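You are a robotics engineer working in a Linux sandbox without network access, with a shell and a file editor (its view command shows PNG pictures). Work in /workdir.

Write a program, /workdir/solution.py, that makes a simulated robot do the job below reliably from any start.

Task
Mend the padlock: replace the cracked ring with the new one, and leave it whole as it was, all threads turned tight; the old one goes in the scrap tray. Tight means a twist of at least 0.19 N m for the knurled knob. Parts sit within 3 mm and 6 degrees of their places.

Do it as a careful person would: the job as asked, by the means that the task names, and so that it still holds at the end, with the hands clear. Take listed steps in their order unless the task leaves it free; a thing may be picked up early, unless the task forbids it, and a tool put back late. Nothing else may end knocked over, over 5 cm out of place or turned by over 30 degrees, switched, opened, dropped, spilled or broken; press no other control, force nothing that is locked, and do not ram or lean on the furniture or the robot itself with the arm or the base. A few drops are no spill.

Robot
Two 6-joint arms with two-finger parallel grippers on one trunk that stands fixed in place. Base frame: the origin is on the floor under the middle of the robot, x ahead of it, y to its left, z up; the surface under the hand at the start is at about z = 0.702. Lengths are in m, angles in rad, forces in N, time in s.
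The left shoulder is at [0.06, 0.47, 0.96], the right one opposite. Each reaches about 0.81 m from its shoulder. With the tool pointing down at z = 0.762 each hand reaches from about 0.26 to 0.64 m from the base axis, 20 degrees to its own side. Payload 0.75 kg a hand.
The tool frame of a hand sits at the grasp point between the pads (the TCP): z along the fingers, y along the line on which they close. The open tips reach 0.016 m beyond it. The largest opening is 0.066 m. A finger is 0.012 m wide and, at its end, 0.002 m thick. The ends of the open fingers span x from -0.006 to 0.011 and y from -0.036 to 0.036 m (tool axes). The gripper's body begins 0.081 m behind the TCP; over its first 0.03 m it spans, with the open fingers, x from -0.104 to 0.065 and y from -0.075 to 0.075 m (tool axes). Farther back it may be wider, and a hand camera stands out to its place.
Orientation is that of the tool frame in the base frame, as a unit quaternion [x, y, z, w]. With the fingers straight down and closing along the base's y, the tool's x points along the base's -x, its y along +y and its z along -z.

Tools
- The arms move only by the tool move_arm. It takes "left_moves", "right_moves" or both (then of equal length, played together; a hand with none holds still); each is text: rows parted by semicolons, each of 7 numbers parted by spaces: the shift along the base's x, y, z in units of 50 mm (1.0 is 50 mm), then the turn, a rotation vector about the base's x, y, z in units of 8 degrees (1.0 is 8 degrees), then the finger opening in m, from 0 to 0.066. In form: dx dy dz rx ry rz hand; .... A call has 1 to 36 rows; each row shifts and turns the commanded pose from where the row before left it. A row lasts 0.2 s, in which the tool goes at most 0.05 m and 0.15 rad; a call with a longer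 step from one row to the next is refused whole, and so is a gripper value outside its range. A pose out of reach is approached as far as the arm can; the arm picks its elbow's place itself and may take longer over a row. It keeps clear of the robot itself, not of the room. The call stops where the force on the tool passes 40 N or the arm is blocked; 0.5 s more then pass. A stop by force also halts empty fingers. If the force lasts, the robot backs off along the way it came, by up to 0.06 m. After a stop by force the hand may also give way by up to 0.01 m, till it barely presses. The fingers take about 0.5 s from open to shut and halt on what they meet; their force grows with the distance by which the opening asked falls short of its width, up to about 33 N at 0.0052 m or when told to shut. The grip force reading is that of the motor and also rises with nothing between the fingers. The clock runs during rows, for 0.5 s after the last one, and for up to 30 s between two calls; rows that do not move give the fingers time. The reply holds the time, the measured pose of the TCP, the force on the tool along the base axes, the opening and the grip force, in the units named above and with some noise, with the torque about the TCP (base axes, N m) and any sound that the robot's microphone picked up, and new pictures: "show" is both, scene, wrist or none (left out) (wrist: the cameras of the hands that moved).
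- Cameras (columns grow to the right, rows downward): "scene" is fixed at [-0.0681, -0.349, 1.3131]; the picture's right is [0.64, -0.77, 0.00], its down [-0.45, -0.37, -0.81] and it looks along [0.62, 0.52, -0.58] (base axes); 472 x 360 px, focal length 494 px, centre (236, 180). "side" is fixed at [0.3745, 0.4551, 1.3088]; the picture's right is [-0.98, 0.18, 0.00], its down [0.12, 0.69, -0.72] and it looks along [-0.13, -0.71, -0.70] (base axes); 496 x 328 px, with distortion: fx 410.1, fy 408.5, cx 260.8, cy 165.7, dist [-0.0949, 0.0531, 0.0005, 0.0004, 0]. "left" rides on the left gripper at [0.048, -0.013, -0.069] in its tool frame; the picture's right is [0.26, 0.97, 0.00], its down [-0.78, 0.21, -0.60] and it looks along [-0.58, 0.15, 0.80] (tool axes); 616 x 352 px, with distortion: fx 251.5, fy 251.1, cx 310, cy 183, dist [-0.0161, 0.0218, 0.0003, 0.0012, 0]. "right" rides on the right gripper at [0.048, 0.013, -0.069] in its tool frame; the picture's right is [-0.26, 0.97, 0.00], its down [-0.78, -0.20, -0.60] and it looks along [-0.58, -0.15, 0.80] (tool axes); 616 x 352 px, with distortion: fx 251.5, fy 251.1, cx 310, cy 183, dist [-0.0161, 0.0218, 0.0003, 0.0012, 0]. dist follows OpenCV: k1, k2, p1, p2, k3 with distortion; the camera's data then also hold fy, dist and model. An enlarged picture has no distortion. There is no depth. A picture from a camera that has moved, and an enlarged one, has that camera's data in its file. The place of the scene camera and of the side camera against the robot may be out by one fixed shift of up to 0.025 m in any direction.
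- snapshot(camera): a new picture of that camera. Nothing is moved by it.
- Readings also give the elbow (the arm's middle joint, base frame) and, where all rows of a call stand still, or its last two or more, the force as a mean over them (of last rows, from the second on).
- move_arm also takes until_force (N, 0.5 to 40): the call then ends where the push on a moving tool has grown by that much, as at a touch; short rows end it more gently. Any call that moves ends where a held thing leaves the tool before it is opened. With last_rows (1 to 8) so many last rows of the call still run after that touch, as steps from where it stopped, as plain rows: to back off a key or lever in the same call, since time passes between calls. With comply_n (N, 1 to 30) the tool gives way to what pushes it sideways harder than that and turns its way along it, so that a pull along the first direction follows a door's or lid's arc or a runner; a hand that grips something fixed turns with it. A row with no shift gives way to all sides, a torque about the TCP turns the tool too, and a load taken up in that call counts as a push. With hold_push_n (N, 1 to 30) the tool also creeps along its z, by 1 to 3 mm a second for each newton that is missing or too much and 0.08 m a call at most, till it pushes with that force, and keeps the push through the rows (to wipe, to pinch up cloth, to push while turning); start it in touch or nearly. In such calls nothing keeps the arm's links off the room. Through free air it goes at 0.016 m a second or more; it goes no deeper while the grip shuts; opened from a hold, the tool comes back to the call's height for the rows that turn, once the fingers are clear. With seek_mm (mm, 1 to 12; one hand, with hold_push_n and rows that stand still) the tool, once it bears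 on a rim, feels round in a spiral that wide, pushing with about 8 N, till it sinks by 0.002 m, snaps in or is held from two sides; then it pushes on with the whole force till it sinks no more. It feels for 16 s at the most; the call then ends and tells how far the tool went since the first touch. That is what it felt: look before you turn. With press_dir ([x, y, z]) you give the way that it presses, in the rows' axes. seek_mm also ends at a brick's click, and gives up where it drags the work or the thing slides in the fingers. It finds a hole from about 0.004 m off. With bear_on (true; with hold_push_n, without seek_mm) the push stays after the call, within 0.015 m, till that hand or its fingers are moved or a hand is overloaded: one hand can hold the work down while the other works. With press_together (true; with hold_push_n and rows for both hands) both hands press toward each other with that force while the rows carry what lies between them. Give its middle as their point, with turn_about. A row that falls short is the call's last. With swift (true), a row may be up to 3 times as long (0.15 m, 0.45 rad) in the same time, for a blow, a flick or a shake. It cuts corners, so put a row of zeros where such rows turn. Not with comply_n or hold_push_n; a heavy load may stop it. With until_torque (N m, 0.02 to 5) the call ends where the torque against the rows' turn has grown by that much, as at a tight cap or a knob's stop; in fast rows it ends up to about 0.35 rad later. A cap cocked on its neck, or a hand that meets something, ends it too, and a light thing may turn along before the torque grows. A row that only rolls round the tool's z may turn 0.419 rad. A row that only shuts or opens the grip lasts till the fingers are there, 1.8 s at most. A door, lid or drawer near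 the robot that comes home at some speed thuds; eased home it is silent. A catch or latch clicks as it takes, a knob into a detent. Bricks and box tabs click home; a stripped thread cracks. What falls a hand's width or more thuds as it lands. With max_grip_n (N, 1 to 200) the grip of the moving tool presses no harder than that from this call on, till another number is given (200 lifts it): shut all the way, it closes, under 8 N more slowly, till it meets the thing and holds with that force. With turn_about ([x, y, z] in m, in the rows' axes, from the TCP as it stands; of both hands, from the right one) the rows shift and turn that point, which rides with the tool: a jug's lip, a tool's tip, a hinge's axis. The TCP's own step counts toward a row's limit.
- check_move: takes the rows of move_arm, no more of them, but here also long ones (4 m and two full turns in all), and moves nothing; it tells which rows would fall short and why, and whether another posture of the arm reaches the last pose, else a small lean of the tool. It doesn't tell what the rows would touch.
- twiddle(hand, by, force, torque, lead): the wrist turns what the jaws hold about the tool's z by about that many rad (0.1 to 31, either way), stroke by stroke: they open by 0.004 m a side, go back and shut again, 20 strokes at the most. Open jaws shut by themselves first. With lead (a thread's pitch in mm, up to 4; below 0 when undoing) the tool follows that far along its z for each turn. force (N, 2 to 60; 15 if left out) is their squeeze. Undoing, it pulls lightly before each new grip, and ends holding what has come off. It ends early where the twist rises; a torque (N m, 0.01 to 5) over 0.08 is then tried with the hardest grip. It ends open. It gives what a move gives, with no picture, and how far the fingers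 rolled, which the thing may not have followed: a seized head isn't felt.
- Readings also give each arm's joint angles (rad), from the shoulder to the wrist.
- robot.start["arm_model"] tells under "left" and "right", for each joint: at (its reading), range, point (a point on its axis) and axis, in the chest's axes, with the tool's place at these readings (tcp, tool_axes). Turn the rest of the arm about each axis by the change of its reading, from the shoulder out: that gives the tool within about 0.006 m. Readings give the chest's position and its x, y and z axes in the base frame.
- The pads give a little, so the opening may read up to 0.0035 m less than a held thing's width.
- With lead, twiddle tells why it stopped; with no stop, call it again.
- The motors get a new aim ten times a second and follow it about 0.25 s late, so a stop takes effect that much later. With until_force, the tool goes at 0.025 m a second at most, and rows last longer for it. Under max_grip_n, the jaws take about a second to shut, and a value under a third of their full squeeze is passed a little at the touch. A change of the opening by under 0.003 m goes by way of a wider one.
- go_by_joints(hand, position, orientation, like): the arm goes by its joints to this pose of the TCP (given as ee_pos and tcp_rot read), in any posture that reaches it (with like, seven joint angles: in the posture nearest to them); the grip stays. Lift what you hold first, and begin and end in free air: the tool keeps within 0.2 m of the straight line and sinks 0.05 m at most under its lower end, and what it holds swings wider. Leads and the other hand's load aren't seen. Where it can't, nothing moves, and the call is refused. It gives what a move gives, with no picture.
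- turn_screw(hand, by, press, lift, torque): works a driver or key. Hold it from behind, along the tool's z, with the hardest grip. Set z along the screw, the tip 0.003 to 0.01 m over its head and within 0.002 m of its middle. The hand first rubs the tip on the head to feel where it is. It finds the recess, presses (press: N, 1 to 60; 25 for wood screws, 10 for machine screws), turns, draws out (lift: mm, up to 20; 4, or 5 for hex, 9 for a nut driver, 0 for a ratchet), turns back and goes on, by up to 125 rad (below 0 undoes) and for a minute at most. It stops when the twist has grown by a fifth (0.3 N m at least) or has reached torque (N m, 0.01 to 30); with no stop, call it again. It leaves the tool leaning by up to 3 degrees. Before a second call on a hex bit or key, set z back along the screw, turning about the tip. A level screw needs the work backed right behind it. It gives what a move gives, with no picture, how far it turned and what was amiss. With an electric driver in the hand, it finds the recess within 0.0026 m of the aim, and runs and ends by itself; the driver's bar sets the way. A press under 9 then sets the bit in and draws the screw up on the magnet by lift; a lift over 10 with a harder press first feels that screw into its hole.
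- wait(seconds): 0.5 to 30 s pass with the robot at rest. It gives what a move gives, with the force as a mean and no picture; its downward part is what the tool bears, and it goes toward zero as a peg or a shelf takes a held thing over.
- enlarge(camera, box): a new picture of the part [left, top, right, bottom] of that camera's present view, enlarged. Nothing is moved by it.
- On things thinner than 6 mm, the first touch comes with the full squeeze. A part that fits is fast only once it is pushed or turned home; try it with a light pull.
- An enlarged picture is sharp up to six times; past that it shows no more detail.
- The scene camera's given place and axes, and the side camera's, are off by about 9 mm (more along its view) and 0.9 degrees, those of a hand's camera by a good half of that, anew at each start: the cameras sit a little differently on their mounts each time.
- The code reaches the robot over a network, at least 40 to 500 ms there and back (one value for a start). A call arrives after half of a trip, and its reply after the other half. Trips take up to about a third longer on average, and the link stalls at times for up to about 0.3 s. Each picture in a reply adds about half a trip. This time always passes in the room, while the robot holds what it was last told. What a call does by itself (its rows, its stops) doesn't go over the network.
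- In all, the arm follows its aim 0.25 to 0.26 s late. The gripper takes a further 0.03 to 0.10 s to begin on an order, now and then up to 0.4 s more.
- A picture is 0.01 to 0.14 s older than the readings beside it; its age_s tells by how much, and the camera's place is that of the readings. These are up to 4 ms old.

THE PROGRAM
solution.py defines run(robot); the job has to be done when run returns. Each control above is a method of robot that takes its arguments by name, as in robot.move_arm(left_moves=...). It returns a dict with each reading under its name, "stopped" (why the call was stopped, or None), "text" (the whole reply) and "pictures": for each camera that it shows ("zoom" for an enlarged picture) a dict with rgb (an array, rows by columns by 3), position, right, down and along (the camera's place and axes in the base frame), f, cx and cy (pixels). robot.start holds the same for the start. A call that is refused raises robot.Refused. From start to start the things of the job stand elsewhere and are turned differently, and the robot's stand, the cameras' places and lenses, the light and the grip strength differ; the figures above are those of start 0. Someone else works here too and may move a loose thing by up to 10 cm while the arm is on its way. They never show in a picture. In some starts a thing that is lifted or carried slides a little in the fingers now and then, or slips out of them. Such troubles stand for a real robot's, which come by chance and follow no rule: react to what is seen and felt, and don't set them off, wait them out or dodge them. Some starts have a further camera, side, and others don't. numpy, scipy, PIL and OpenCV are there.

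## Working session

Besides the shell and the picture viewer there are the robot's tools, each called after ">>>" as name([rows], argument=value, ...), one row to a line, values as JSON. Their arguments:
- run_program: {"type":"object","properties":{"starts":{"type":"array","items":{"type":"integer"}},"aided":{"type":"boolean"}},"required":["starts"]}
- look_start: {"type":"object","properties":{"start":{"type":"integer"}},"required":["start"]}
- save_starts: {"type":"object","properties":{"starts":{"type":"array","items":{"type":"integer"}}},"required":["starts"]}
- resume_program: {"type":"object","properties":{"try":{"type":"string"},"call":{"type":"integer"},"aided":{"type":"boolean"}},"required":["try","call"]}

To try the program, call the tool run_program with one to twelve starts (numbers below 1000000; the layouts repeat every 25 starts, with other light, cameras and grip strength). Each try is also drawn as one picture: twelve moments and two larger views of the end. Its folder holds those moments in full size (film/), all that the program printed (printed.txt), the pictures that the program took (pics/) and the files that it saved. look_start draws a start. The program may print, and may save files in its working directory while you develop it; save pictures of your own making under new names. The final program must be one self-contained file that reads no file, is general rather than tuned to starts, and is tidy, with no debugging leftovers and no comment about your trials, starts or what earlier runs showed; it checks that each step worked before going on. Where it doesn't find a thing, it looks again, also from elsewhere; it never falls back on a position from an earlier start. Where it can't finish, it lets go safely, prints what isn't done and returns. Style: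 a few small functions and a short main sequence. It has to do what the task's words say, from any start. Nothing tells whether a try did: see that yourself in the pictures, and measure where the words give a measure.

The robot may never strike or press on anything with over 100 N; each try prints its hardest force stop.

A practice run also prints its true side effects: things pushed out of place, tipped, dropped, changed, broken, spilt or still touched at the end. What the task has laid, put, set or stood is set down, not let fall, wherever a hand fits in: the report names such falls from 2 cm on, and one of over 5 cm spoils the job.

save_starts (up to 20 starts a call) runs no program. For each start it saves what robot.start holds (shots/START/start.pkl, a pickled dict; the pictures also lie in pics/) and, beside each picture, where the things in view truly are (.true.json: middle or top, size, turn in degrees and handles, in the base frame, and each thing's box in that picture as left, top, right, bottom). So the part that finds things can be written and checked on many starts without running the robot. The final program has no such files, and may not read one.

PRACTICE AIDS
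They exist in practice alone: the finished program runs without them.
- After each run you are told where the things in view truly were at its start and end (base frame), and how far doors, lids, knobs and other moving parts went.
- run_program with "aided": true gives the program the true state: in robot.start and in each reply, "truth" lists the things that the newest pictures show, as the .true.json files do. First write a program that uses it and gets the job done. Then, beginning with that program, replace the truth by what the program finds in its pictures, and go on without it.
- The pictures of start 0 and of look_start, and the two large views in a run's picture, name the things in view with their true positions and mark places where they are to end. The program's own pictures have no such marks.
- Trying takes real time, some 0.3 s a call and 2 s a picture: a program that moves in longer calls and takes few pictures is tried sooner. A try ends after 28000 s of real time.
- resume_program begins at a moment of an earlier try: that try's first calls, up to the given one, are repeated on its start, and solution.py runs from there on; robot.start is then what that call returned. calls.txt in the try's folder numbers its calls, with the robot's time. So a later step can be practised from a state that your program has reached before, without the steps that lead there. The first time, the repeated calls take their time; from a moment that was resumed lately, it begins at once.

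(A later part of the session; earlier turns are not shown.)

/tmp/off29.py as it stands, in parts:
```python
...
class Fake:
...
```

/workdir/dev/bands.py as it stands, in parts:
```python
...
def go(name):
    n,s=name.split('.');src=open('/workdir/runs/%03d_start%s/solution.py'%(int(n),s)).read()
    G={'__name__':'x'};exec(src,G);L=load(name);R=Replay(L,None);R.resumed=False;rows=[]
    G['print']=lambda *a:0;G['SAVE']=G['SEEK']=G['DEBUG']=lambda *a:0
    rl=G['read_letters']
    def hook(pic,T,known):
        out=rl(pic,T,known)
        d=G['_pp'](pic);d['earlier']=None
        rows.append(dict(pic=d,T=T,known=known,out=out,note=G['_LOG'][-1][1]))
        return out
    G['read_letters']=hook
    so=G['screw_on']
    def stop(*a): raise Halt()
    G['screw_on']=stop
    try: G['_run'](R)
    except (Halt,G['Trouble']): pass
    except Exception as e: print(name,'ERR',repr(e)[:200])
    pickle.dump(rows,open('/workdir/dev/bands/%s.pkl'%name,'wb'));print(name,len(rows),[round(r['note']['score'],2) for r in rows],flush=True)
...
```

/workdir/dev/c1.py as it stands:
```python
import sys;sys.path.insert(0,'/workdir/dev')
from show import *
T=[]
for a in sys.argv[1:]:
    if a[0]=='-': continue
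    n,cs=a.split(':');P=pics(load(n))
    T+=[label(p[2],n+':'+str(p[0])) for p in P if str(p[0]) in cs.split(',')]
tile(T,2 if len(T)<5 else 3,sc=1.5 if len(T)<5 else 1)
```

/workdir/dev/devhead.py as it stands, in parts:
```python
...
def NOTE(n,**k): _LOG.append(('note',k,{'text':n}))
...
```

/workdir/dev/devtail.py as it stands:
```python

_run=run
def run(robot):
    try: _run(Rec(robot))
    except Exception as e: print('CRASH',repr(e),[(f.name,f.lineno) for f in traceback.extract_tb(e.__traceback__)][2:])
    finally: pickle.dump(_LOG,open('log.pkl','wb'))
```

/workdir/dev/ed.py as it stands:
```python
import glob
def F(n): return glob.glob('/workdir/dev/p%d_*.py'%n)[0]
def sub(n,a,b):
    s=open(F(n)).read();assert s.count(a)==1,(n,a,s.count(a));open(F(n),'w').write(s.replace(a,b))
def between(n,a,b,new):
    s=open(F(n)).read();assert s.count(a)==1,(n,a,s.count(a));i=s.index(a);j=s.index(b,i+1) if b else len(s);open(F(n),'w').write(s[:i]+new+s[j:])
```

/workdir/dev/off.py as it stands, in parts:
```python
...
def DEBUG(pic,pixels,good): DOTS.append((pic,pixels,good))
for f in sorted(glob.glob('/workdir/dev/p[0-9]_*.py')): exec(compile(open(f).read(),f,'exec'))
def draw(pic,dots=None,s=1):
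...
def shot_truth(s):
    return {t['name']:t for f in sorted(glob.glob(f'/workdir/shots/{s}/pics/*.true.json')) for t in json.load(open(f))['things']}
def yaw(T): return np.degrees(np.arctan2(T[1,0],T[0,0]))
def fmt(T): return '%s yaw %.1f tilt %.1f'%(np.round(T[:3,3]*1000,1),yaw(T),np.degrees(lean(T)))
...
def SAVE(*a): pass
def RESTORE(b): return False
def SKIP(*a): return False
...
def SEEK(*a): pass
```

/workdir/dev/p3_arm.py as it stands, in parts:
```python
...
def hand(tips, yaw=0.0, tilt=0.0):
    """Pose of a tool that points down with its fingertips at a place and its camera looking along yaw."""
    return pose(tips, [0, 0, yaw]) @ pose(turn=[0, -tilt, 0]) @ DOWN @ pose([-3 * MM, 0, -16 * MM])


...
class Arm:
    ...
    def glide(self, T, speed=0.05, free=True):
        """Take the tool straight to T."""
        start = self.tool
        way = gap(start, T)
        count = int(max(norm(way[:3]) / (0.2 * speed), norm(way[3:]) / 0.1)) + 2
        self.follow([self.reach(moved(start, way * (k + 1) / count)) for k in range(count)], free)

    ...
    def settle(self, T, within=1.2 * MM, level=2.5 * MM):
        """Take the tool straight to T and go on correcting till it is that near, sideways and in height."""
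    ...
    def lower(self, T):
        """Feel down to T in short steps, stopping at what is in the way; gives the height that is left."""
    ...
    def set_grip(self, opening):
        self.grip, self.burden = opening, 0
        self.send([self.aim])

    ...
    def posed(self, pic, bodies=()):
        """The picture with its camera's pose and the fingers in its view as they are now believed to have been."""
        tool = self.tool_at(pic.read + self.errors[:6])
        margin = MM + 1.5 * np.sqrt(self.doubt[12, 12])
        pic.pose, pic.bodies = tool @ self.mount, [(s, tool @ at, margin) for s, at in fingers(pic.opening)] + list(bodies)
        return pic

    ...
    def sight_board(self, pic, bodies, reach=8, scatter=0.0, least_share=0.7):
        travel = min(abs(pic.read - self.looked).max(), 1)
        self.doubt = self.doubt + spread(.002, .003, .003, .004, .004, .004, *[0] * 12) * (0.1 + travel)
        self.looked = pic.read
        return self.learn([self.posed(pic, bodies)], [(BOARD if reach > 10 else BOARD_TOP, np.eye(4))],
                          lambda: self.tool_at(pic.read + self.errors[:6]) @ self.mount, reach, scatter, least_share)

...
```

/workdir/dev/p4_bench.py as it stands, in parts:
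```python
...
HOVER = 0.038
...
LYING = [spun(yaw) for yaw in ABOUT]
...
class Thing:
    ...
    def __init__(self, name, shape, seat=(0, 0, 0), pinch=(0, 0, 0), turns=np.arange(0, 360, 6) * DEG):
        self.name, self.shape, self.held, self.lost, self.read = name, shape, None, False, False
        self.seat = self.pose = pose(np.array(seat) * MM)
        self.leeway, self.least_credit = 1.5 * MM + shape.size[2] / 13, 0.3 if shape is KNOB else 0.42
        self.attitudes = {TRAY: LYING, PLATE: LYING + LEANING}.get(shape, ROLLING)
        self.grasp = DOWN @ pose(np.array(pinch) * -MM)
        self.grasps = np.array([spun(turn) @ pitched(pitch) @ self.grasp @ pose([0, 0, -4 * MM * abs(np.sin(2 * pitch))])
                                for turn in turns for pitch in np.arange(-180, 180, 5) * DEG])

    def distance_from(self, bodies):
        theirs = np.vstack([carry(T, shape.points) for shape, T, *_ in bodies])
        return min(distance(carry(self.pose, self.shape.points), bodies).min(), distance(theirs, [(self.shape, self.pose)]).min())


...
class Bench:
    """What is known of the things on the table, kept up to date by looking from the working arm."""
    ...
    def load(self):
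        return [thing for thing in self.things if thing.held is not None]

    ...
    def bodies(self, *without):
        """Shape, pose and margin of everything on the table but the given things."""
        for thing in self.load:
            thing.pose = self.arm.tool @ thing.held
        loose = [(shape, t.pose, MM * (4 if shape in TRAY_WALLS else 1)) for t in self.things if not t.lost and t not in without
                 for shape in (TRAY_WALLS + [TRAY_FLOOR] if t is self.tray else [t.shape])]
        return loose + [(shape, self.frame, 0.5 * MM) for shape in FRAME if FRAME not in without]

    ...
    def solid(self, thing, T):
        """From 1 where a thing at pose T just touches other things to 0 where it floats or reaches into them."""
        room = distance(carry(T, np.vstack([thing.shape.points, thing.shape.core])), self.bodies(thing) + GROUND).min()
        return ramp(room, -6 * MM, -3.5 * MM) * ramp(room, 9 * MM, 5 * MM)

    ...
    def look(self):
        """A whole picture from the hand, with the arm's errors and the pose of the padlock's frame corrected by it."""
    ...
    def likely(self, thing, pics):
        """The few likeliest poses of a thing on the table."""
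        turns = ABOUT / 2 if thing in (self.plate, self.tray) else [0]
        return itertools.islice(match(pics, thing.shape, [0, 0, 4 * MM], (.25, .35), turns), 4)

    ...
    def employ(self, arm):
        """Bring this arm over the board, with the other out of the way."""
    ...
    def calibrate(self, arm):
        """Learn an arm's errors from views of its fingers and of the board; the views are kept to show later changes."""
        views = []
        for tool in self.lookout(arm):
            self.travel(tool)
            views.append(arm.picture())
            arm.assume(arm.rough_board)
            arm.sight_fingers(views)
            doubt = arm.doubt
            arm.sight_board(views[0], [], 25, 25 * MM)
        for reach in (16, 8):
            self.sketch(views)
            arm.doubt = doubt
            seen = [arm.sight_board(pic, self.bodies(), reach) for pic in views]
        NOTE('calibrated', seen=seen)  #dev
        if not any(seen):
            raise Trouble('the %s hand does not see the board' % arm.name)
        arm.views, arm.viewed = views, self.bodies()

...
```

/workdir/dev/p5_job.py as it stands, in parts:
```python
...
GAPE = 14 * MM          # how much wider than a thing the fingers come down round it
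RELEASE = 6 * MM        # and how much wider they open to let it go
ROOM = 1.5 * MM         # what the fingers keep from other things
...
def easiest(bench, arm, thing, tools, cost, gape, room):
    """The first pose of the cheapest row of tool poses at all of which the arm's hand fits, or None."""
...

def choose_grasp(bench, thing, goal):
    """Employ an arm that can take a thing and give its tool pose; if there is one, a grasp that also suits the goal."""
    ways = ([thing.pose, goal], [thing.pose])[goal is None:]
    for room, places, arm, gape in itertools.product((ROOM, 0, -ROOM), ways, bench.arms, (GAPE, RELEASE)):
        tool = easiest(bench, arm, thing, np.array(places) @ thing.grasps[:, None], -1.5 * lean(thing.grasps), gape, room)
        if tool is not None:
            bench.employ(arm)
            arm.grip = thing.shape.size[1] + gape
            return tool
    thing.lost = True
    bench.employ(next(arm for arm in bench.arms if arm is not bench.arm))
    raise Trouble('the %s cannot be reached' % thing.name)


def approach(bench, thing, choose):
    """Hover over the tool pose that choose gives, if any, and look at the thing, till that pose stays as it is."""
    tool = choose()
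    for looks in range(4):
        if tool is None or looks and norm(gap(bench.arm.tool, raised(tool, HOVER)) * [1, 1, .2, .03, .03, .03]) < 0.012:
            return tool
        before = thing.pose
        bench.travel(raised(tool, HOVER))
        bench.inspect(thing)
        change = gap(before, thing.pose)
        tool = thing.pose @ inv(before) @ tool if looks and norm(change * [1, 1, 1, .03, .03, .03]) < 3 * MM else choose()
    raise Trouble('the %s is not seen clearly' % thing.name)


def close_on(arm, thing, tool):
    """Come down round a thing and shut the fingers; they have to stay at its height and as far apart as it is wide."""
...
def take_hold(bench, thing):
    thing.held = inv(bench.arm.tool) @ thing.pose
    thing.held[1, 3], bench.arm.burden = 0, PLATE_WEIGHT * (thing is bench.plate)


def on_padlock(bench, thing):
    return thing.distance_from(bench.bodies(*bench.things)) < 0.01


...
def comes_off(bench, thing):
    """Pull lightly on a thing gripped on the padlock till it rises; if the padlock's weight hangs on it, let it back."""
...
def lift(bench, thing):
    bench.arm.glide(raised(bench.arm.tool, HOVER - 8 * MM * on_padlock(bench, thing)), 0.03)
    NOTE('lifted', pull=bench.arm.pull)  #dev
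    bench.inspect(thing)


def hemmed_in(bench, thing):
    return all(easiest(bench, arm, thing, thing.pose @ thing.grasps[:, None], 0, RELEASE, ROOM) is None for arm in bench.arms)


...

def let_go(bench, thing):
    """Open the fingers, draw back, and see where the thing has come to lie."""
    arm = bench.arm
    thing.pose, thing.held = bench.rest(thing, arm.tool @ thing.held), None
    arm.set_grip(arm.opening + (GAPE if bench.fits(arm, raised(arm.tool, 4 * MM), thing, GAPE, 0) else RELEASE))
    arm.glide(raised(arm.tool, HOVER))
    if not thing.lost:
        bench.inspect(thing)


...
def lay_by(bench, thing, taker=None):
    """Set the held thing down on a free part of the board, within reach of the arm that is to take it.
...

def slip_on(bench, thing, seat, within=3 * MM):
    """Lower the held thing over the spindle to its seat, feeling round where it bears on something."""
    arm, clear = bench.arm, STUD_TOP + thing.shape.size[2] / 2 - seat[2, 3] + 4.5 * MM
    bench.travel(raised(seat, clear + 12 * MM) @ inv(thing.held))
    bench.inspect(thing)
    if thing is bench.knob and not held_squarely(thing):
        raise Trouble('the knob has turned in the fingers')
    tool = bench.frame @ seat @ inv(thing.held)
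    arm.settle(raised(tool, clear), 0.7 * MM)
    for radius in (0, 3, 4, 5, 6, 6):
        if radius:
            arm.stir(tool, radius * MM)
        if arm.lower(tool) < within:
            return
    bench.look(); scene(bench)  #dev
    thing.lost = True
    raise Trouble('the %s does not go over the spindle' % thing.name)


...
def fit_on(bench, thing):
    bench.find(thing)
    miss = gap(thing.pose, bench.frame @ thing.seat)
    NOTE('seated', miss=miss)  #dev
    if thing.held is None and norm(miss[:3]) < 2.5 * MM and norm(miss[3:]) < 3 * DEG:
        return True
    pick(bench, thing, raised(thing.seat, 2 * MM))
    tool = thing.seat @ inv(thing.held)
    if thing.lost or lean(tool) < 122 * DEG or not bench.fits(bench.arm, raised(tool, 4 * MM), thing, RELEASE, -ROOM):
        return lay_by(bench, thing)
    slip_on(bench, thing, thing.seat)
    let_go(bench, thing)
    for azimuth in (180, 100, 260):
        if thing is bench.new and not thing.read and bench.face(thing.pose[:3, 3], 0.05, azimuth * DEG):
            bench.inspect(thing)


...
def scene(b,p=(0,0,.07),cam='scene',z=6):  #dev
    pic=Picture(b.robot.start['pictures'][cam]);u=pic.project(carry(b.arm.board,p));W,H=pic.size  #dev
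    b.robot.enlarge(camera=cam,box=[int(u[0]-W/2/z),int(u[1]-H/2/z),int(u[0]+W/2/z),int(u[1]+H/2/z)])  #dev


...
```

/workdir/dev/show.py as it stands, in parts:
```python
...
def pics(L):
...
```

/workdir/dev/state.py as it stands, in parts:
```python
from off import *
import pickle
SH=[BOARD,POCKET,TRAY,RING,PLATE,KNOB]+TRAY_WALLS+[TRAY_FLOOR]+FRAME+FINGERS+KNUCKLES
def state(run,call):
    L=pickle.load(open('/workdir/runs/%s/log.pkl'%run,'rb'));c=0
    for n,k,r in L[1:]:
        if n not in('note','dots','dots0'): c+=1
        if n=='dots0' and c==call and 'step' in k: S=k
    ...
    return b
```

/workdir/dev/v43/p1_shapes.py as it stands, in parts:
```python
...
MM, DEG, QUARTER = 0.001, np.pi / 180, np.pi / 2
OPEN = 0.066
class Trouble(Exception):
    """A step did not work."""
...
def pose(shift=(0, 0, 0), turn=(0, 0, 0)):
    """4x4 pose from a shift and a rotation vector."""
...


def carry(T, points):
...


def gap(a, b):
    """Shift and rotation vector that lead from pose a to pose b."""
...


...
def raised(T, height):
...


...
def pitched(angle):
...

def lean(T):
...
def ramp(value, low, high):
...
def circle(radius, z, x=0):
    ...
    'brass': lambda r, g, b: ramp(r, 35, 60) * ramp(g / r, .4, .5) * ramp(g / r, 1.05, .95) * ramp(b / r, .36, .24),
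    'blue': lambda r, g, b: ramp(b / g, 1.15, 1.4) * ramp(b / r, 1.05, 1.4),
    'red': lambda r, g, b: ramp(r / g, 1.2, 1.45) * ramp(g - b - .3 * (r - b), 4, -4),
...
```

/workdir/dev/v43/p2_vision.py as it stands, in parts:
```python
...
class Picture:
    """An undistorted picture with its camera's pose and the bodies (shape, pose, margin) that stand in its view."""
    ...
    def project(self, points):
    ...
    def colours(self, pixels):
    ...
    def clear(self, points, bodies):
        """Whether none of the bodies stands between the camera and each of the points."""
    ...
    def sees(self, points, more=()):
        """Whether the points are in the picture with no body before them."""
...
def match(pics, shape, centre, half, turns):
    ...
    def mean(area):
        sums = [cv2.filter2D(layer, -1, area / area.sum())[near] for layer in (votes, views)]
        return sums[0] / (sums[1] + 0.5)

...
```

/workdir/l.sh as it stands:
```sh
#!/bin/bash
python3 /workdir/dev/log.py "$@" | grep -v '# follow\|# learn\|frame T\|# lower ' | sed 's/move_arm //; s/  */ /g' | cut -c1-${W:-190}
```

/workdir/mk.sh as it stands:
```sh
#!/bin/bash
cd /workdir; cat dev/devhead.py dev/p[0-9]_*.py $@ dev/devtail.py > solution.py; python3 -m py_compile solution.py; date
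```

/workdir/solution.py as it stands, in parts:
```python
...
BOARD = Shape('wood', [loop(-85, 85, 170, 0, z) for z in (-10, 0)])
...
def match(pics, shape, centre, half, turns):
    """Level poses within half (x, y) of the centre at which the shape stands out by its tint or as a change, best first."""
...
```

View /workdir/v/a.png

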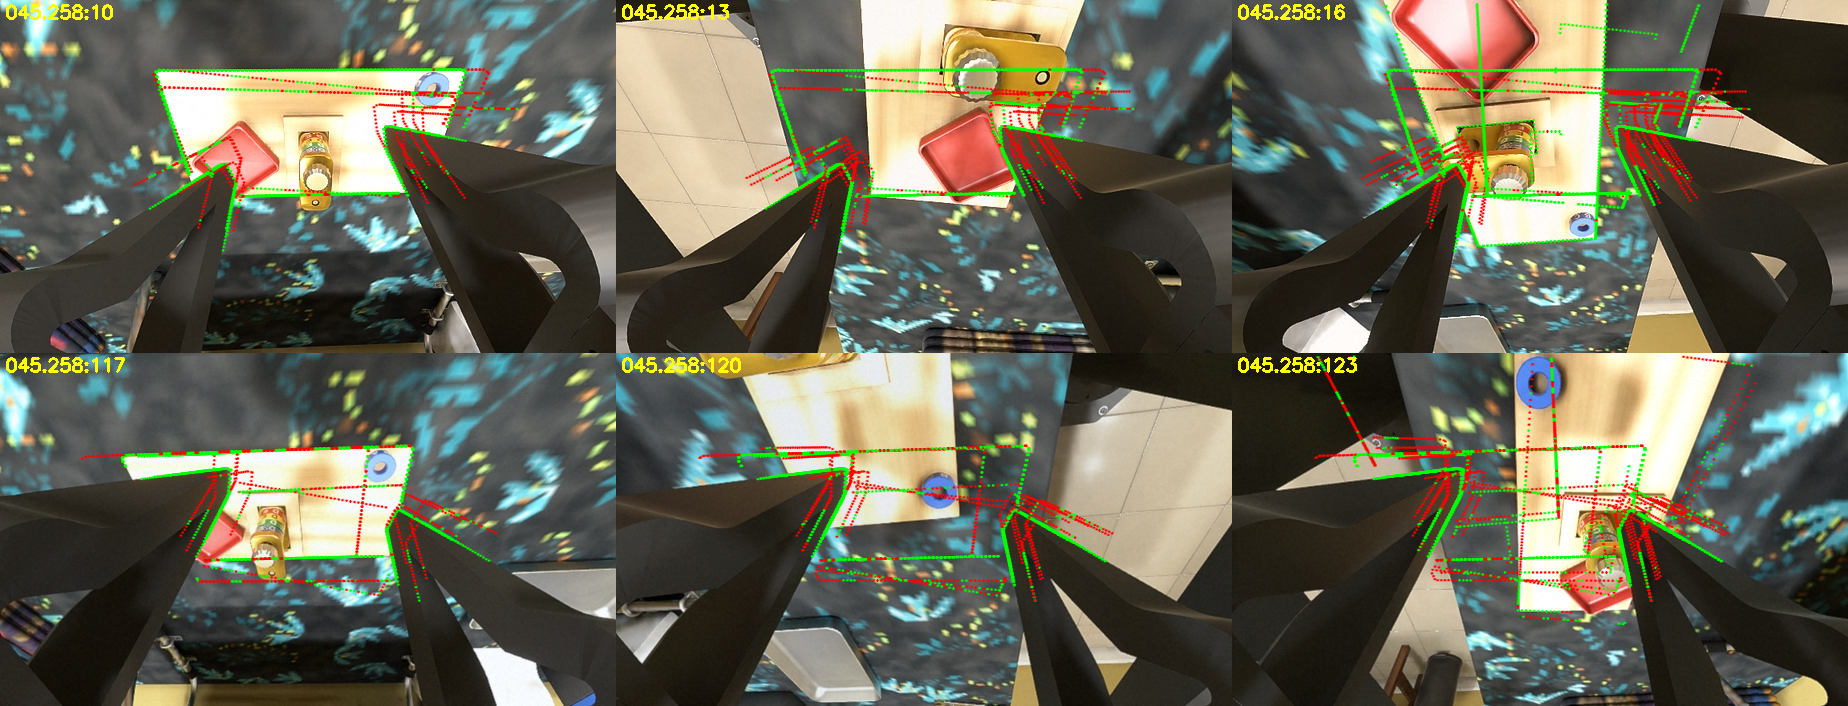

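```bash
cd /workdir/dev && export OMP_NUM_THREADS=1 OPENBLAS_NUM_THREADS=1; cat > sv0.py <<'E'
from state import *
import os
out=[];first=[]
for d in sorted(glob.glob('/workdir/runs/0*_start*')):
    if int(os.path.basename(d)[:3]) not in (32,35,36,38,41,43,45) or not os.path.exists(d+'/log.pkl'): continue
    L=pickle.load(open(d+'/log.pkl','rb'));last=L[0][2];name=os.path.basename(d)
    st=dict(last,pictures={n:dict(p,rgb=p['rgb'][:1,:1],shape=p['rgb'].shape) for n,p in last['pictures'].items()})
    S=[k for n,k,r in L if n=='dots0' and 'step' in k and k['step'][0]=='set_aside'][0]
    for v in S['views'].values():
        for p in v: p['rgb']=p['rgb'].astype('f2');p['earlier']=None
    out.append((name,st,S))
    sh=[]
    for n,k,r in L:
        if n=='note' and r['text']=='learn': sh.append(k['share'])
        if n=='note' and r['text']=='calibrated': first.append((round(sh[-7],2),name,np.round(sh[-3:],2).tolist()))
    del L
pickle.dump(out,open('/workdir/dev/sv.pkl','wb'));print(len(out),len(first));print(sorted(first)[:8])
E
python3 sv0.py; cat > sv.py <<'E'
from state import *
np.set_printoptions(precision=2,suppress=True,linewidth=190)
D=pickle.load(open('/workdir/dev/sv.pkl','rb'))
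def setup(e):
    name,st,S=e
    st=dict(st,pictures={n:dict(p,rgb=np.zeros(p['shape'],np.uint8)) for n,p in st['pictures'].items()})
    b=Bench(Fake(st));b.__dict__.update(S['bench']);b.arms.sort(key=lambda a:a.name!=S['arms'][0]['name']);b.arm=b.arms[0]
    for o,d in zip(b.arms+b.things,S['arms']+S['things']): o.__dict__.update({k:v for k,v in d.items() if k!='limits'})
    views=[]
    for d in S['views'][b.arm.name]:
        p=Picture.__new__(Picture);p.__dict__.update(d);p.rgb=p.rgb.astype('f');views.append(p)
    return b,views
def test(show=True):
  R=[]
  for e in D:
    b,views=setup(e)
    for t in b.new,b.tray:
        NOTES.clear();pics=[b.arm.posed(p,b.bodies(t)) for p in views];list(b.likely(t,pics))
        c=[(k['score'],norm(gap(k['T'],t.pose)[:2])<.015) for n,k in NOTES]
        good=max([s for s,ok in c if ok],default=0);bad=max([s for s,ok in c if not ok],default=0)
        col=[np.median(p.colours(p.project(carry(t.pose,circle(12,6*np.sign(t.pose[2,2]))))[None])[0],axis=0).round() for p in pics if p.sees(t.pose[None,:3,3])[0]]
        R.append((good-bad,good,bad,e[0],t.name,col))
  R.sort(key=lambda r:r[0])
  for r in R[:8]: print('%.2f %.2f %.2f'%r[:3],*r[3:5],*r[5])
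if __name__=='__main__': test()
E
time python3 sv.py
```

```text
84 120
[(np.float64(0.68), '045_start258', [0.38, 0.39, 0.43]), (np.float64(0.7), '036_start176', [0.93, 0.78, 0.88]), (np.float64(0.72), '035_start168', [0.9, 0.97, 0.96]), (np.float64(0.74), '036_start198', [0.86, 0.81, 0.97]), (np.float64(0.75), '041_start223', [0.89, 0.83, 0.97]), (np.float64(0.75), '045_start235', [0.84, 0.81, 0.97]), (np.float64(0.77), '038_start202', [0.89, 0.92, 0.94]), (np.float64(0.77), '043_start242', [0.93, 0.82, 0.88])]
-0.60 0.00 0.60 032_start141 new ring [255. 251. 209.] [248. 197. 127.] [247. 198. 129.]
-0.57 0.00 0.57 032_start135 scrap tray [236. 107.  92.]
-0.34 0.00 0.34 036_start193 new ring [176. 233. 254.]
-0.13 0.21 0.34 045_start258 new ring [165. 208. 246.] [154. 198. 241.]
-0.11 0.24 0.34 035_start168 new ring [153. 192. 236.]
-0.06 0.28 0.34 041_start208 new ring [139. 198. 248.] [144. 211. 253.]
-0.04 0.30 0.34 035_start174 new ring [ 84. 128. 224.] [172. 214. 254.] [222. 232. 234.]
-0.02 0.32 0.33 036_start181 new ring [131. 191. 254.] [133. 188. 249.]
real	7m38.921s
user	6m17.077s
sys	1m22.362s
```

```bash
cd /workdir/dev && export OMP_NUM_THREADS=1 OPENBLAS_NUM_THREADS=1; python3 - <<'E'
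exec(open('/workdir/dev/ed.py').read())
sub(1,"""ramp(b / g, 1.15, 1.4) * ramp(b / r, 1.05, 1.4),""","""ramp(b / g + .15 * ramp(b, 220, 250), 1.15, 1.4) * ramp(b / r, 1.05, 1.4),""")
sub(2,"return sums[0] / (sums[1] + 0.5)","return (sums[0] - 0.25) / (sums[1] + 0.5)")
sub(4,"arm.sight_board(views[0], [], 25, 25 * MM)","arm.sight_board(views[0], [], 25, 25 * MM, least_share=0.6)")
sub(5,"def slip_on(bench, thing, seat, within=3 * MM):","def slip_on(bench, thing, seat, within):")
sub(5,"    slip_on(bench, thing, thing.seat)\n","    slip_on(bench, thing, thing.seat, thing.shape.size[2] / 2)\n")
E
sed -i 's/for t in b.new,b.tray:/for t in b.new,:/; s/  for e in D:/  for e in D[int(sys.argv[1])::2]:/' sv.py; time (python3 sv.py 0 > /tmp/o0 & python3 sv.py 1 > /tmp/o1; wait); cat /tmp/o0 /tmp/o1 | sort -n
```

```text
-0.62 0.00 0.62 032_start141 new ring [255. 251. 209.] [248. 197. 127.] [247. 198. 129.]
0.07 0.24 0.17 036_start193 new ring [176. 233. 254.]
0.20 0.37 0.17 035_start174 new ring [ 84. 128. 224.] [172. 214. 254.] [222. 232. 234.]
0.21 0.38 0.17 035_start168 new ring [153. 192. 236.]
0.24 0.42 0.17 036_start199 new ring [ 95. 135. 212.] [151. 193. 244.] [235. 249. 255.]
0.26 0.43 0.17 043_start225 new ring [115. 157. 243.] [236. 248. 252.] [148. 191. 254.]
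0.27 0.44 0.17 036_start181 new ring [131. 191. 254.] [133. 188. 249.]
0.27 0.44 0.17 045_start258 new ring [165. 208. 246.] [154. 198. 241.]
0.29 0.46 0.16 043_start231 new ring [134. 189. 255.] [134. 183. 238.]
0.29 0.46 0.17 041_start220 new ring [107. 143. 211.] [117. 146. 202.]
0.29 0.47 0.17 041_start206 new ring [138. 196. 255.] [131. 191. 255.]
0.31 0.47 0.16 035_start156 new ring [132. 193. 254.] [116. 173. 238.]
0.31 0.48 0.17 043_start242 new ring [ 94. 151. 252.]
0.33 0.50 0.17 036_start195 new ring [120. 178. 249.] [124. 176. 243.]
0.33 0.50 0.17 038_start207 new ring [100. 137. 219.] [104. 156. 253.]
0.34 0.50 0.17 041_start217 new ring [ 87. 136. 237.]
real	3m27.881s
user	5m14.351s
sys	1m20.485s
```

```bash
cd /workdir/dev && export OMP_NUM_THREADS=1 OPENBLAS_NUM_THREADS=1; rm sv.pkl; python3 - <<'E'
exec(open('/workdir/dev/ed.py').read())
sub(4,"""self.name, self.shape, self.held, self.lost, self.read = name, shape, None, False, False""","""self.name, self.shape, self.held, self.lost, self.read, self.missed = name, shape, None, False, False, []""")
between(5,'def choose_grasp','def approach','''def choose_grasp(bench, thing, goal):
    """Employ an arm that can take a thing and give its tool pose, or None.

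    A grasp that also suits the goal comes first, and one that closes along another line than those that have missed."""
    ways, lines = ([thing.pose, goal], [thing.pose])[goal is None:], (thing.pose @ thing.grasps)[:, :3, 1]
    cost = sum(0.3 * (abs(lines @ tool[:3, 1]) > 0.9) for tool in thing.missed) - 1.5 * lean(thing.grasps)
    for room, places, arm, gape in itertools.product((ROOM, 0, -ROOM), ways, bench.arms, (GAPE, RELEASE)):
        tool = easiest(bench, arm, thing, np.array(places) @ thing.grasps[:, None], cost, gape, room)
        if tool is not None:
            bench.employ(arm)
            arm.grip = thing.shape.size[1] + gape
            return tool
    return None


''')
between(5,'def hemmed_in','def let_go','''def hemmed_in(bench, thing, shift=np.eye(4)):
    tools = shift @ thing.pose @ thing.grasps[:, None]
    return all(easiest(bench, arm, thing, tools, 0, RELEASE, ROOM) is None for arm in bench.arms)


def make_room(bench, thing):
    """Lay by a loose part that leaves the fingers no room beside a thing."""
    for other in bench.knob, bench.plate, bench.old, bench.new:
        loose = not (other is thing or other.lost or bench.load or on_padlock(bench, other))
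        near = loose and other.distance_from([(thing.shape, thing.pose)]) < 0.01
        if near and hemmed_in(bench, thing) and not hemmed_in(bench, other):
            pick(bench, other)
    for other in bench.load:
        lay_by(bench, other)


def choose_hook(bench, thing, shift):
    """Employ an arm that can draw a thing along with a corner of the shut fingertips in its hole; give its tool pose, or None."""
    hole = carry(thing.pose, [-thing.seat[0, 3], 0, 0]) + [0, 0, 2 * MM]
    tools = np.array([pose(hole) @ turn @ pitched(tilt * DEG) @ hand([-5 * MM, 0, 0], roll) for turn in LYING
                      for tilt in range(25, 45, 3) for roll in (0, np.pi) if turn[:3, 0] @ shift[:3, 3] > -MM])
    for arm in bench.arms:
        tool = easiest(bench, arm, thing, np.stack([tools, shift @ tools], axis=1), 0, -thing.shape.size[1], ROOM)
        if tool is not None:
            bench.employ(arm)
            arm.grip = OPEN
            return tool
    return None


def slide_out(bench, thing):
    """Slide a thing with a hole toward where it can be gripped, if there is such a place near."""
    ways = [way for way in 0.02 * np.array(LYING)[:, :3, 0]
            if bench.solid(thing, pose(way) @ thing.pose) and not hemmed_in(bench, thing, pose(way))]
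    shift = pose(max(ways, key=lambda way: way @ sum(ways), default=(0, 0, 0)))
    tool = approach(bench, thing, lambda: choose_hook(bench, thing, shift)) if ways else None
    NOTE('hook', shift=gap(np.eye(4), shift), ways=len(ways), tool=tool)  #dev
    if tool is not None:
        bench.arm.set_grip(0)
        bench.arm.settle(raised(tool, 9 * MM))
        bench.arm.lower(tool)
        scene(bench, thing.pose[:3, 3]); bench.look()  #dev
        bench.arm.glide(raised(shift @ bench.arm.tool, -6 * MM), 0.02, free=False)
        scene(bench, thing.pose[:3, 3]); bench.look()  #dev
        thing.pose = shift @ thing.pose
        bench.arm.glide(raised(bench.arm.tool, HOVER))


def pick(bench, thing, goal=None):
    """Take a thing and lift it clear, unless it is in the hand already. Where it seems out of reach, the other arm looks too."""
    if thing.held is not None:
        return
    make_room(bench, thing)
    tool = approach(bench, thing, lambda: choose_grasp(bench, thing, goal))
    if tool is None:
        if thing is not bench.knob and all(arm.views for arm in bench.arms) and not on_padlock(bench, thing):
            slide_out(bench, thing)
        thing.lost = True
        bench.employ(next(arm for arm in bench.arms if arm is not bench.arm))
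        raise Trouble('the %s could not be gripped where it lay' % thing.name)
    NOTE('pick', T=thing.pose, tool=tool)  #dev
    thing.missed.append(tool)
    close_on(bench.arm, thing, tool)
    thing.missed.clear()
    take_hold(bench, thing)
    if not comes_off(bench, thing):
        thing.held = None
        raise Trouble('the %s sticks' % thing.name)
    lift(bench, thing)


''')
E
cat > t14.py <<'E'
from state import *
import time
for run,call,name in (('045_start258',565,'plate'),('043_start236',370,'new'),('043_start236',442,'new')):
    b=state(run,call);t=getattr(b,name);t.lost=False;t0=time.time();b.employ=lambda a:setattr(b,'arm',a)
    ways = [way for way in 0.02 * np.array(LYING)[:, :3, 0] if b.solid(t, pose(way) @ t.pose) and not hemmed_in(b, t, pose(way))]
    print(run,fmt(t.pose),[round(np.degrees(np.arctan2(w[1],w[0]))) for w in ways],time.time()-t0)
    if ways:
        shift = pose(max(ways, key=lambda way: way @ sum(ways)));T=choose_hook(b,t,shift)
        print(shift[:3,3],b.arm.name,T is not None and (fmt(T),T[:3,2]))
E
python3 t14.py; grep -n "def between" -A6 ed.py; sed -n '/^def choose_grasp/,/^def close_on/p' p5_job.py | grep -c "^def"
```

```text
045_start258 [ 1.2 59.9  4. ] yaw 2.4 tilt 0.0 [45, 60, 75, 90, 105, 120, 135, 150, 165] 0.9813098907470703
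[-0.0052  0.0193  0.    ] right ('[-19.2  58.7  23.8] yaw -165.0 tilt 149.0', array([ 0.4975,  0.1333, -0.8572]))
043_start236 [100.1 -42.6   1.8] yaw 114.0 tilt 20.1 [-150, -135, -120, -105, -90, -75, -60, -45, -30] 3.8602845668792725
[ 0.   -0.02  0.  ] right ('[ 96.6 -46.1  21. ] yaw -135.0 tilt 137.0', array([ 0.4822,  0.4822, -0.7314]))
043_start236 [ 196.3 -120.1   -4. ] yaw 99.9 tilt 180.0 [] 0.5555052757263184
5:def between(n,a,b,new):
6-    s=open(F(n)).read();assert s.count(a)==1,(n,a,s.count(a));i=s.index(a);j=s.index(b,i+1) if b else len(s);open(F(n),'w').write(s[:i]+new+s[j:])
3
```

```bash
cd /workdir && echo "045_start258 565" > dev/resume.txt; cat > dev/x7.py <<'E'
def screw_on(bench,knob): return True
def look_over(bench,ring): return True
E
./mk.sh dev/x7.py
```

```text
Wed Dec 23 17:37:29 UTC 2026
```

>>> resume_program(try="045_start258", call=565)

```text
start 258: the program ran to its end; ended at 1340 s after 102 calls; force stops 0; side effects: pl cracked was dropped, not set down; picture: runs/046_start258/film.png
truly, at the start (base frame, m): letter ring middle [0.475, -0.05, 0.73], turned -90.0 degrees; letter ring middle [0.475, -0.05, 0.742], turned -90.0 degrees; letter ring middle [0.475, -0.05, 0.754], turned -90.0 degrees; new ring middle [0.409, 0.083, 0.718], turned 92.0 degrees; end plate middle [0.494, -0.05, 0.777], turned -90.0 degrees; knurled knob middle [0.475, -0.05, 0.792], turned -90.0 degrees; cracked ring middle [0.475, -0.05, 0.766], turned -90.0 degrees; scrap top [0.496, -0.147, 0.716], turned -54.0 degrees; scrap tray middle [0.496, -0.147, 0.723], turned -54.0 degrees; padlock frame middle [0.494, -0.05, 0.751], turned -90.0 degrees; mending board middle [0.475, -0.05, 0.711], turned -90.0 degrees
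truly, at the end (base frame, m): letter ring middle [0.474, -0.051, 0.73], turned -85.0 degrees; letter ring middle [0.474, -0.051, 0.742], turned -84.0 degrees; letter ring middle [0.474, -0.05, 0.754], turned -87.0 degrees; new ring middle [0.475, -0.05, 0.766], turned -88.0 degrees; end plate middle [0.493, -0.051, 0.777], turned 91.0 degrees; knurled knob middle [0.425, -0.179, 0.723], turned 7.0 degrees; cracked ring middle [0.506, -0.154, 0.722], turned -40.0 degrees; scrap top [0.499, -0.159, 0.716], turned -59.0 degrees; spanner middle [0.39, 0.65, 0.706], turned -10.0 degrees
Trouble: the end plate could not be gripped where it lay
The padlock is mended.
```

```bash
cd /workdir && ./mk.sh; export OMP_NUM_THREADS=1 OPENBLAS_NUM_THREADS=1; W=170 ./l.sh 046.258 -m | grep -v settle | awk '/hook/{f=1} f' | head -16;  W=150 ./l.sh 046.258 | grep -E "inspect|seated|pick|closed|lowered"; cd dev; python3 - <<'E'
from show import *
P=pics(load('046.258'));print([(p[0],p[1]) for p in P][:16])
E
```

```text
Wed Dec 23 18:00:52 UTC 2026
585 # hook shift=[-5.2 19.3 0. 0. 0. 0. ] ways=8 tool=[-18.7 58.7 24.4] yaw -165.0 tilt 149.0
586 1211.7 r [0.4559, 0.0124, 0.7735] F [-0.16, -0.41, 0.83] M [0.04, -0.03, 0.02] g 0.0 23.2 j3 1.12 j6 1.10 
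587 1213.1 r [0.4547, 0.0122, 0.7442] F [-2.1, -2.8, 1.5] M [-0.01, 0.0, -0.01] g 0.0 23.6 j3 1.11 j6 1.14 
588 1214.2 r [0.4548, 0.0118, 0.7411] F [-1.4, -3.9, 1.4] M [0.06, -0.03, 0.03] g 0.0 23.2 j3 1.11 j6 1.15 
589 1215.2 r [0.454, 0.0115, 0.7371] F [-2.1, -2.9, 2.1] M [-0.02, 0.02, -0.05] g 0.0 23.0 j3 1.11 j6 1.15 
590 1216.3 r [0.4551, 0.0136, 0.7351] F [-1.6, -2.5, 2.3] M [-0.02, 0.06, -0.01] g 0.0 23.9 j3 1.11 j6 1.17 
590 # lowered miss=[-0.2 -0.9 -0.2][-1. 0.2 0.3]
593 1218.7 r [0.4553, 0.0301, 0.7341] F [-2.1, -5.4, 4.7] M [0.02, 0.0, -0.06] g 0.0 22.9 j3 1.00 j6 1.15 
596 1220.8 r [0.4545, 0.0295, 0.77] F [1.5, 3.7, -1.3] M [0.03, -0.01, 0.03] g 0.0 23.2 j3 1.02 j6 1.10 
597 go_by_joints 1221.7 r [0.4545, 0.0293, 0.7701] F [-0.7, -0.7, -0.2] M [0.04, 0.02, 0.0] g 0.0 23.4 j3 1.02 j6 1.10 
598 1224.6 r [0.3797, -0.0609, 0.9238] F [2.0, 2.6, -0.4] M [0.01, -0.07, 0.0] g 0.0 23.5 j3 1.09 j6 0.67 
599 go_by_joints 1226.4 r [0.3336, -0.4294, 1.0477] F [2.0, 0.5, 1.4] M [0.0, -0.03, -0.01] g 0.0 24.3 j3 1.91 j6 0.21 
600 go_by_joints 1227.2 l [0.3235, 0.4142, 1.0494] F [0.5, -0.7, -0.8] M [0.0, 0.0, 0.02] g 0.0659 0.0 j3 1.90 j6 0.21 
601 go_by_joints 1229.2 l [0.3357, 0.0217, 0.9307] F [-1.7, 3.7, -1.3] M [0.04, 0.03, -0.04] g 0.0659 0.0 j3 0.99 j6 0.78 
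601 # TROUBLE why=the end plate could not be gripped where it lay
601 # STEP step=fit_on thing=end plate
576 # inspect thing=end plate share=0.6113 T=[ 0.7 59.2 4. ] yaw 1.6 tilt 0.0
576 # seated miss=[ 18. -59.4 61. ][ 0. -0. -1.9]
585 # inspect thing=end plate step=[0.9 0.6 0.5][0. 0.2 0.8] share=0.8813 T=[ 1.6 59.8 4.5] yaw 2.3 tilt 0.2
590 # lowered miss=[-0.2 -0.9 -0.2][-1. 0.2 0.3]
613 # inspect thing=end plate share=0.7631 T=[ 2.2 71.8 4. ] yaw -8.6 tilt 0.0
613 # seated miss=[ 16.8 -71.5 61. ][ 0. -0. 8.5]
617 # inspect thing=end plate step=[-0.2 0.9 -0.8][ 0.1 -0. -0.1] share=0.8479 T=[ 2. 72.7 3.2] yaw -8.7 tilt 0.1
617 # pick T=[ 2. 72.7 3.2] yaw -8.7 tilt 0.1 tool=[-9.7 74.5 16.5] yaw -8.8 tilt 150.0
620 # closed miss=[-0.4 1.1 -0.7][0.3 0.7 0. ] opening=0.0356
622 # inspect thing=end plate step=[ 0.7 -0. 2.1][ 0.3 -0.9 0.1] share=0.8821 T=[ 3. 71. 43.3] yaw -8.3 tilt 0.9
629 # lowered miss=[-0.6 -0.1 -1.9][ 0.6 0.3 -0.1]
633 # inspect thing=end plate step=[-0.4 -0.8 -0.9][ 0.1 0. -0.3] share=0.8721 T=[-19.7 79.2 3.1] yaw -0.1 tilt 0.1
633 # seated miss=[ 39.1 -79.8 61.9][-0.1 -0. 1.6]
642 # inspect thing=end plate step=[ 0. -0. 0.1][ 0.1 -0.1 0.4] share=0.8906 T=[-19.7 79.1 3.2] yaw 0.4 tilt 0.2
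642 # pick T=[-19.7 79.1 3.2] yaw 0.4 tilt 0.2 tool=[-31.5 79. 16.6] yaw 0.3 tilt 149.9
645 # closed miss=[-1.1 -1.4 -0.4][-0.6 0.2 0.2] opening=0.0356
647 # inspect thing=end plate step=[0.8 0.4 1.1][0.5 0.7 0.4] share=0.8849 T=[-20.3 81.3 40.5] yaw 1.1 tilt 1.2
650 # inspect thing=end plate step=[ 0.2 -0.1 0.4][-0.1 0.2 0.1] share=0.8582 T=[ 19.4 0.6 100.1] yaw 0.0 tilt 0.3
659 # lowered miss=[-0.1 0.1 -1.2][ 0.4 -0.4 0.1]
663 # inspect thing=end plate step=[-0.2 -0.1 -0.5][-0. 0.1 0.2] share=0.8598 T=[18.9 0.1 64.4] yaw 1.6 tilt 0.1
663 # seated miss=[0.2 0.2 0.6][ 0. -0.1 -0.1]
[(570, 'zoom'), (573, 'zoom'), (576, 'zoom'), (584, 'zoom'), (585, 'zoom'), (591, 'zoom'), (592, 'zoom'), (594, 'zoom'), (595, 'zoom'), (606, 'zoom'), (607, 'zoom'), (610, 'zoom'), (613, 'zoom'), (616, 'zoom'), (617, 'zoom'), (622, 'zoom')]
```

```bash
cd /workdir && export OMP_NUM_THREADS=1 OPENBLAS_NUM_THREADS=1; python3 dev/c1.py -n 045.258:385,392 046.258:663,650
```

```text
(no output)
```

View /workdir/v/a.png

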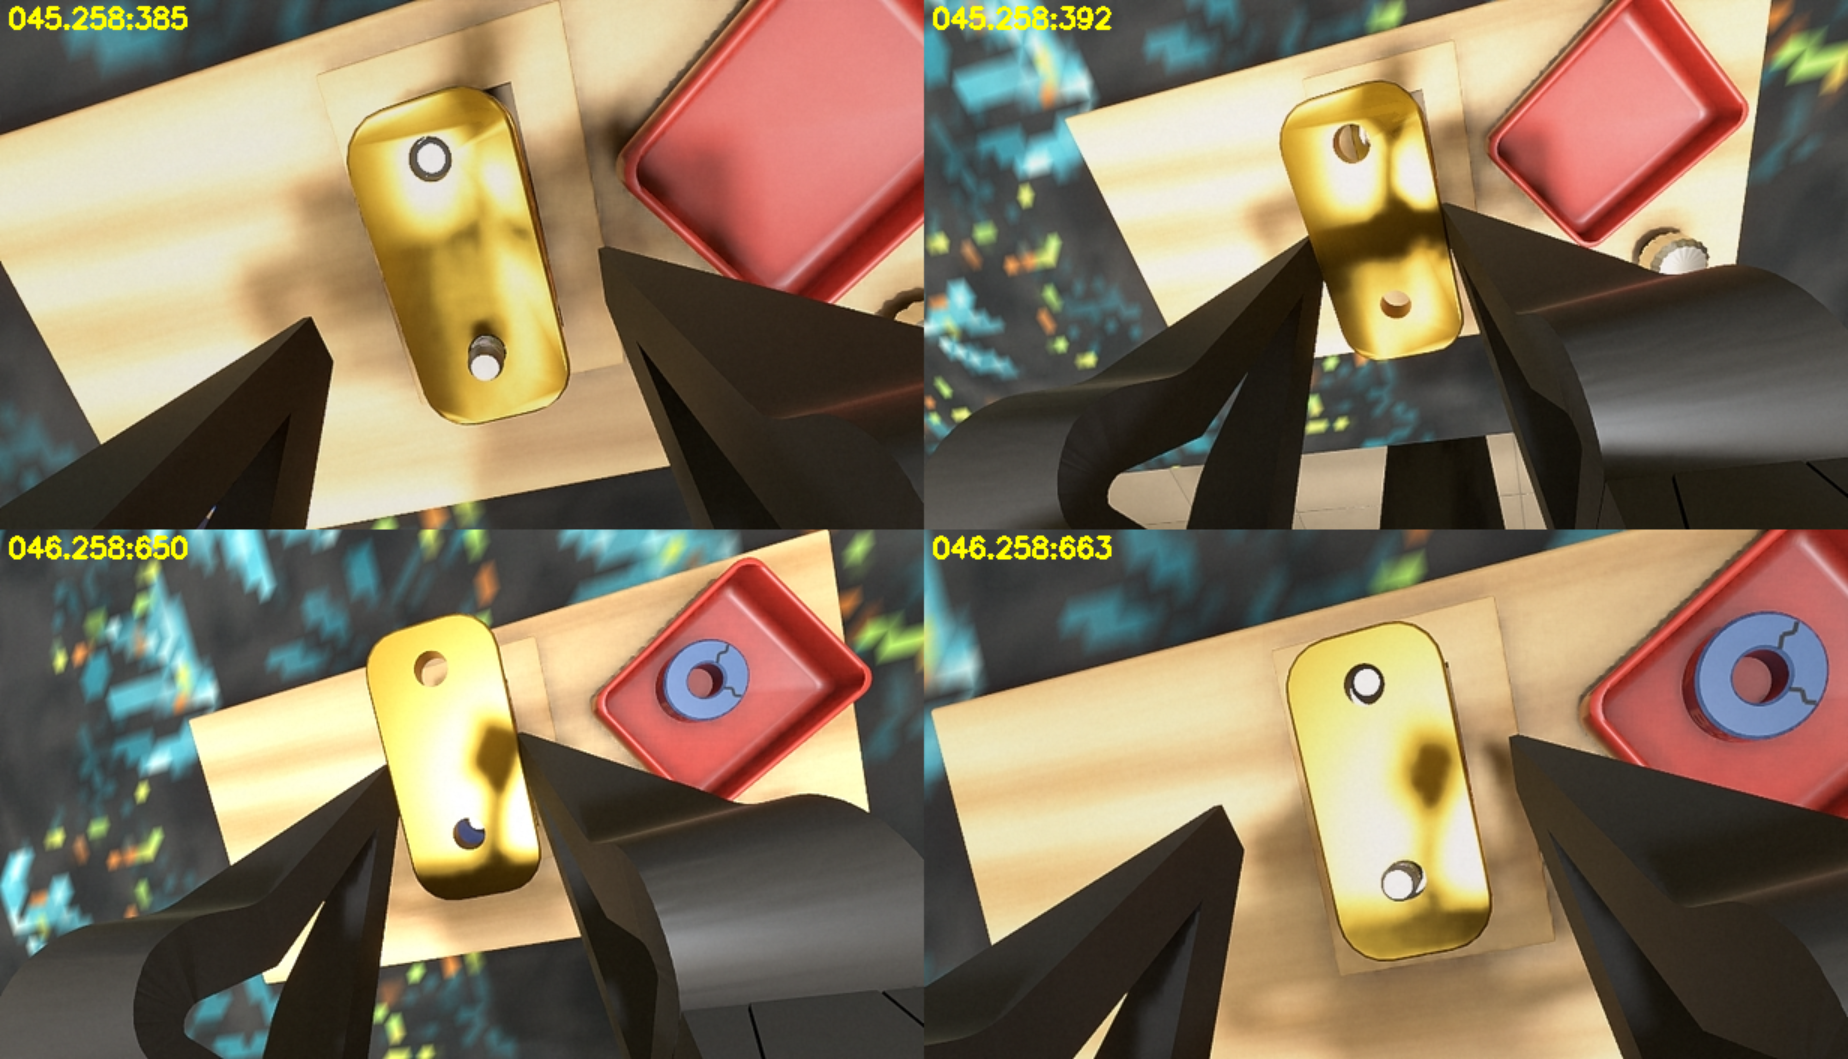

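```bash
cd /workdir && export OMP_NUM_THREADS=1 OPENBLAS_NUM_THREADS=1; cat > final.sh <<'E'
#!/bin/bash
cd /workdir; python3 - <<'P'
import glob,re
s='\n'.join(open(f).read().rstrip('\n')+'\n\n' for f in sorted(glob.glob('dev/p[0-9]_*.py')))
s=''.join(l for l in s.splitlines(True) if '#dev' not in l)
s=re.sub(r'\n{4,}','\n\n\n',s).rstrip('\n')+'\n'
open('solution.py','w').write(s)
P
python3 -m py_compile solution.py; wc solution.py; grep -nE "NOTE|DEBUG|SEEK|SAVE|RESTORE|SKIP|scene\(|open\(|truth|pickle" solution.py; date
E
chmod +x final.sh; ./final.sh; python3 -m pyflakes solution.py 2>&1 | head; python3 - <<'E'
import ast,re,collections,builtins
s=open('/workdir/solution.py').read();t=ast.parse(s)
words=collections.Counter(re.findall(r'\w+',s))
defs=[n.name for n in ast.walk(t) if isinstance(n,(ast.FunctionDef,ast.ClassDef))]+[n.id for n in ast.walk(t) if isinstance(n,ast.Name) and isinstance(n.ctx,ast.Store)]
print('used once:',[d for d in set(defs) if words[d]<2])
known=set(defs)|set(dir(builtins))|{a.arg for a in ast.walk(t) if isinstance(a,ast.arg)}|{(a.asname or a.name) for a in ast.walk(t) if isinstance(a,ast.alias)}
print('unknown:',{n.id for n in ast.walk(t) if isinstance(n,ast.Name)}-known)
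print(sorted(((n.end_lineno-n.lineno+1,n.name) for n in ast.walk(t) if isinstance(n,ast.FunctionDef)),reverse=True)[:6])
print([(i+1,len(l)) for i,l in enumerate(s.splitlines()) if len(l)>130])
E
cd dev; cat > t15.py <<'E'
from off import *
import pickle,os
R=[]
for d in sorted(glob.glob('/workdir/shots/*'))[:60]:
    s=os.path.basename(d)
    if not os.path.exists(d+'/start.pkl'): continue
    st=pickle.load(open(d+'/start.pkl','rb'));NOTES.clear()
    B=next(match([Picture(p) for p in st['pictures'].values()], BOARD, [.45, 0, .712], (.35, .35), np.arange(-90, 90, 6) * DEG))
    tr=shot_truth(s);c=tr['knurled knob'];c=c.get('middle') or c.get('position')
    R.append((NOTES[-1][1]['score'],norm(B[:2,3]-c[:2])*1000,abs(yaw(B))))
R=np.array(R);print(len(R),R.min(0),R.max(0))
E
time python3 t15.py
```

```text
 1465  9795 73462 solution.py
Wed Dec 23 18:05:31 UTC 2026
python3.13: No module named pyflakes
used once: []
unknown: {'trouble'}
[(28, 'read_letters'), (25, 'lay_by'), (22, 'match'), (21, 'survey'), (21, 'fit'), (20, 'pick')]
[(123, 135), (672, 131), (708, 141), (826, 132), (853, 137), (1191, 133)]Traceback (most recent call last):
  File "/workdir/dev/t15.py", line 10, in <module>
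    R.append((NOTES[-1][1]['score'],norm(B[:2,3]-c[:2])*1000,abs(yaw(B))))
                                                 ~^^^^
TypeError: 'NoneType' object is not subscriptable

real	0m1.585s
user	0m1.365s
sys	0m0.156s
```

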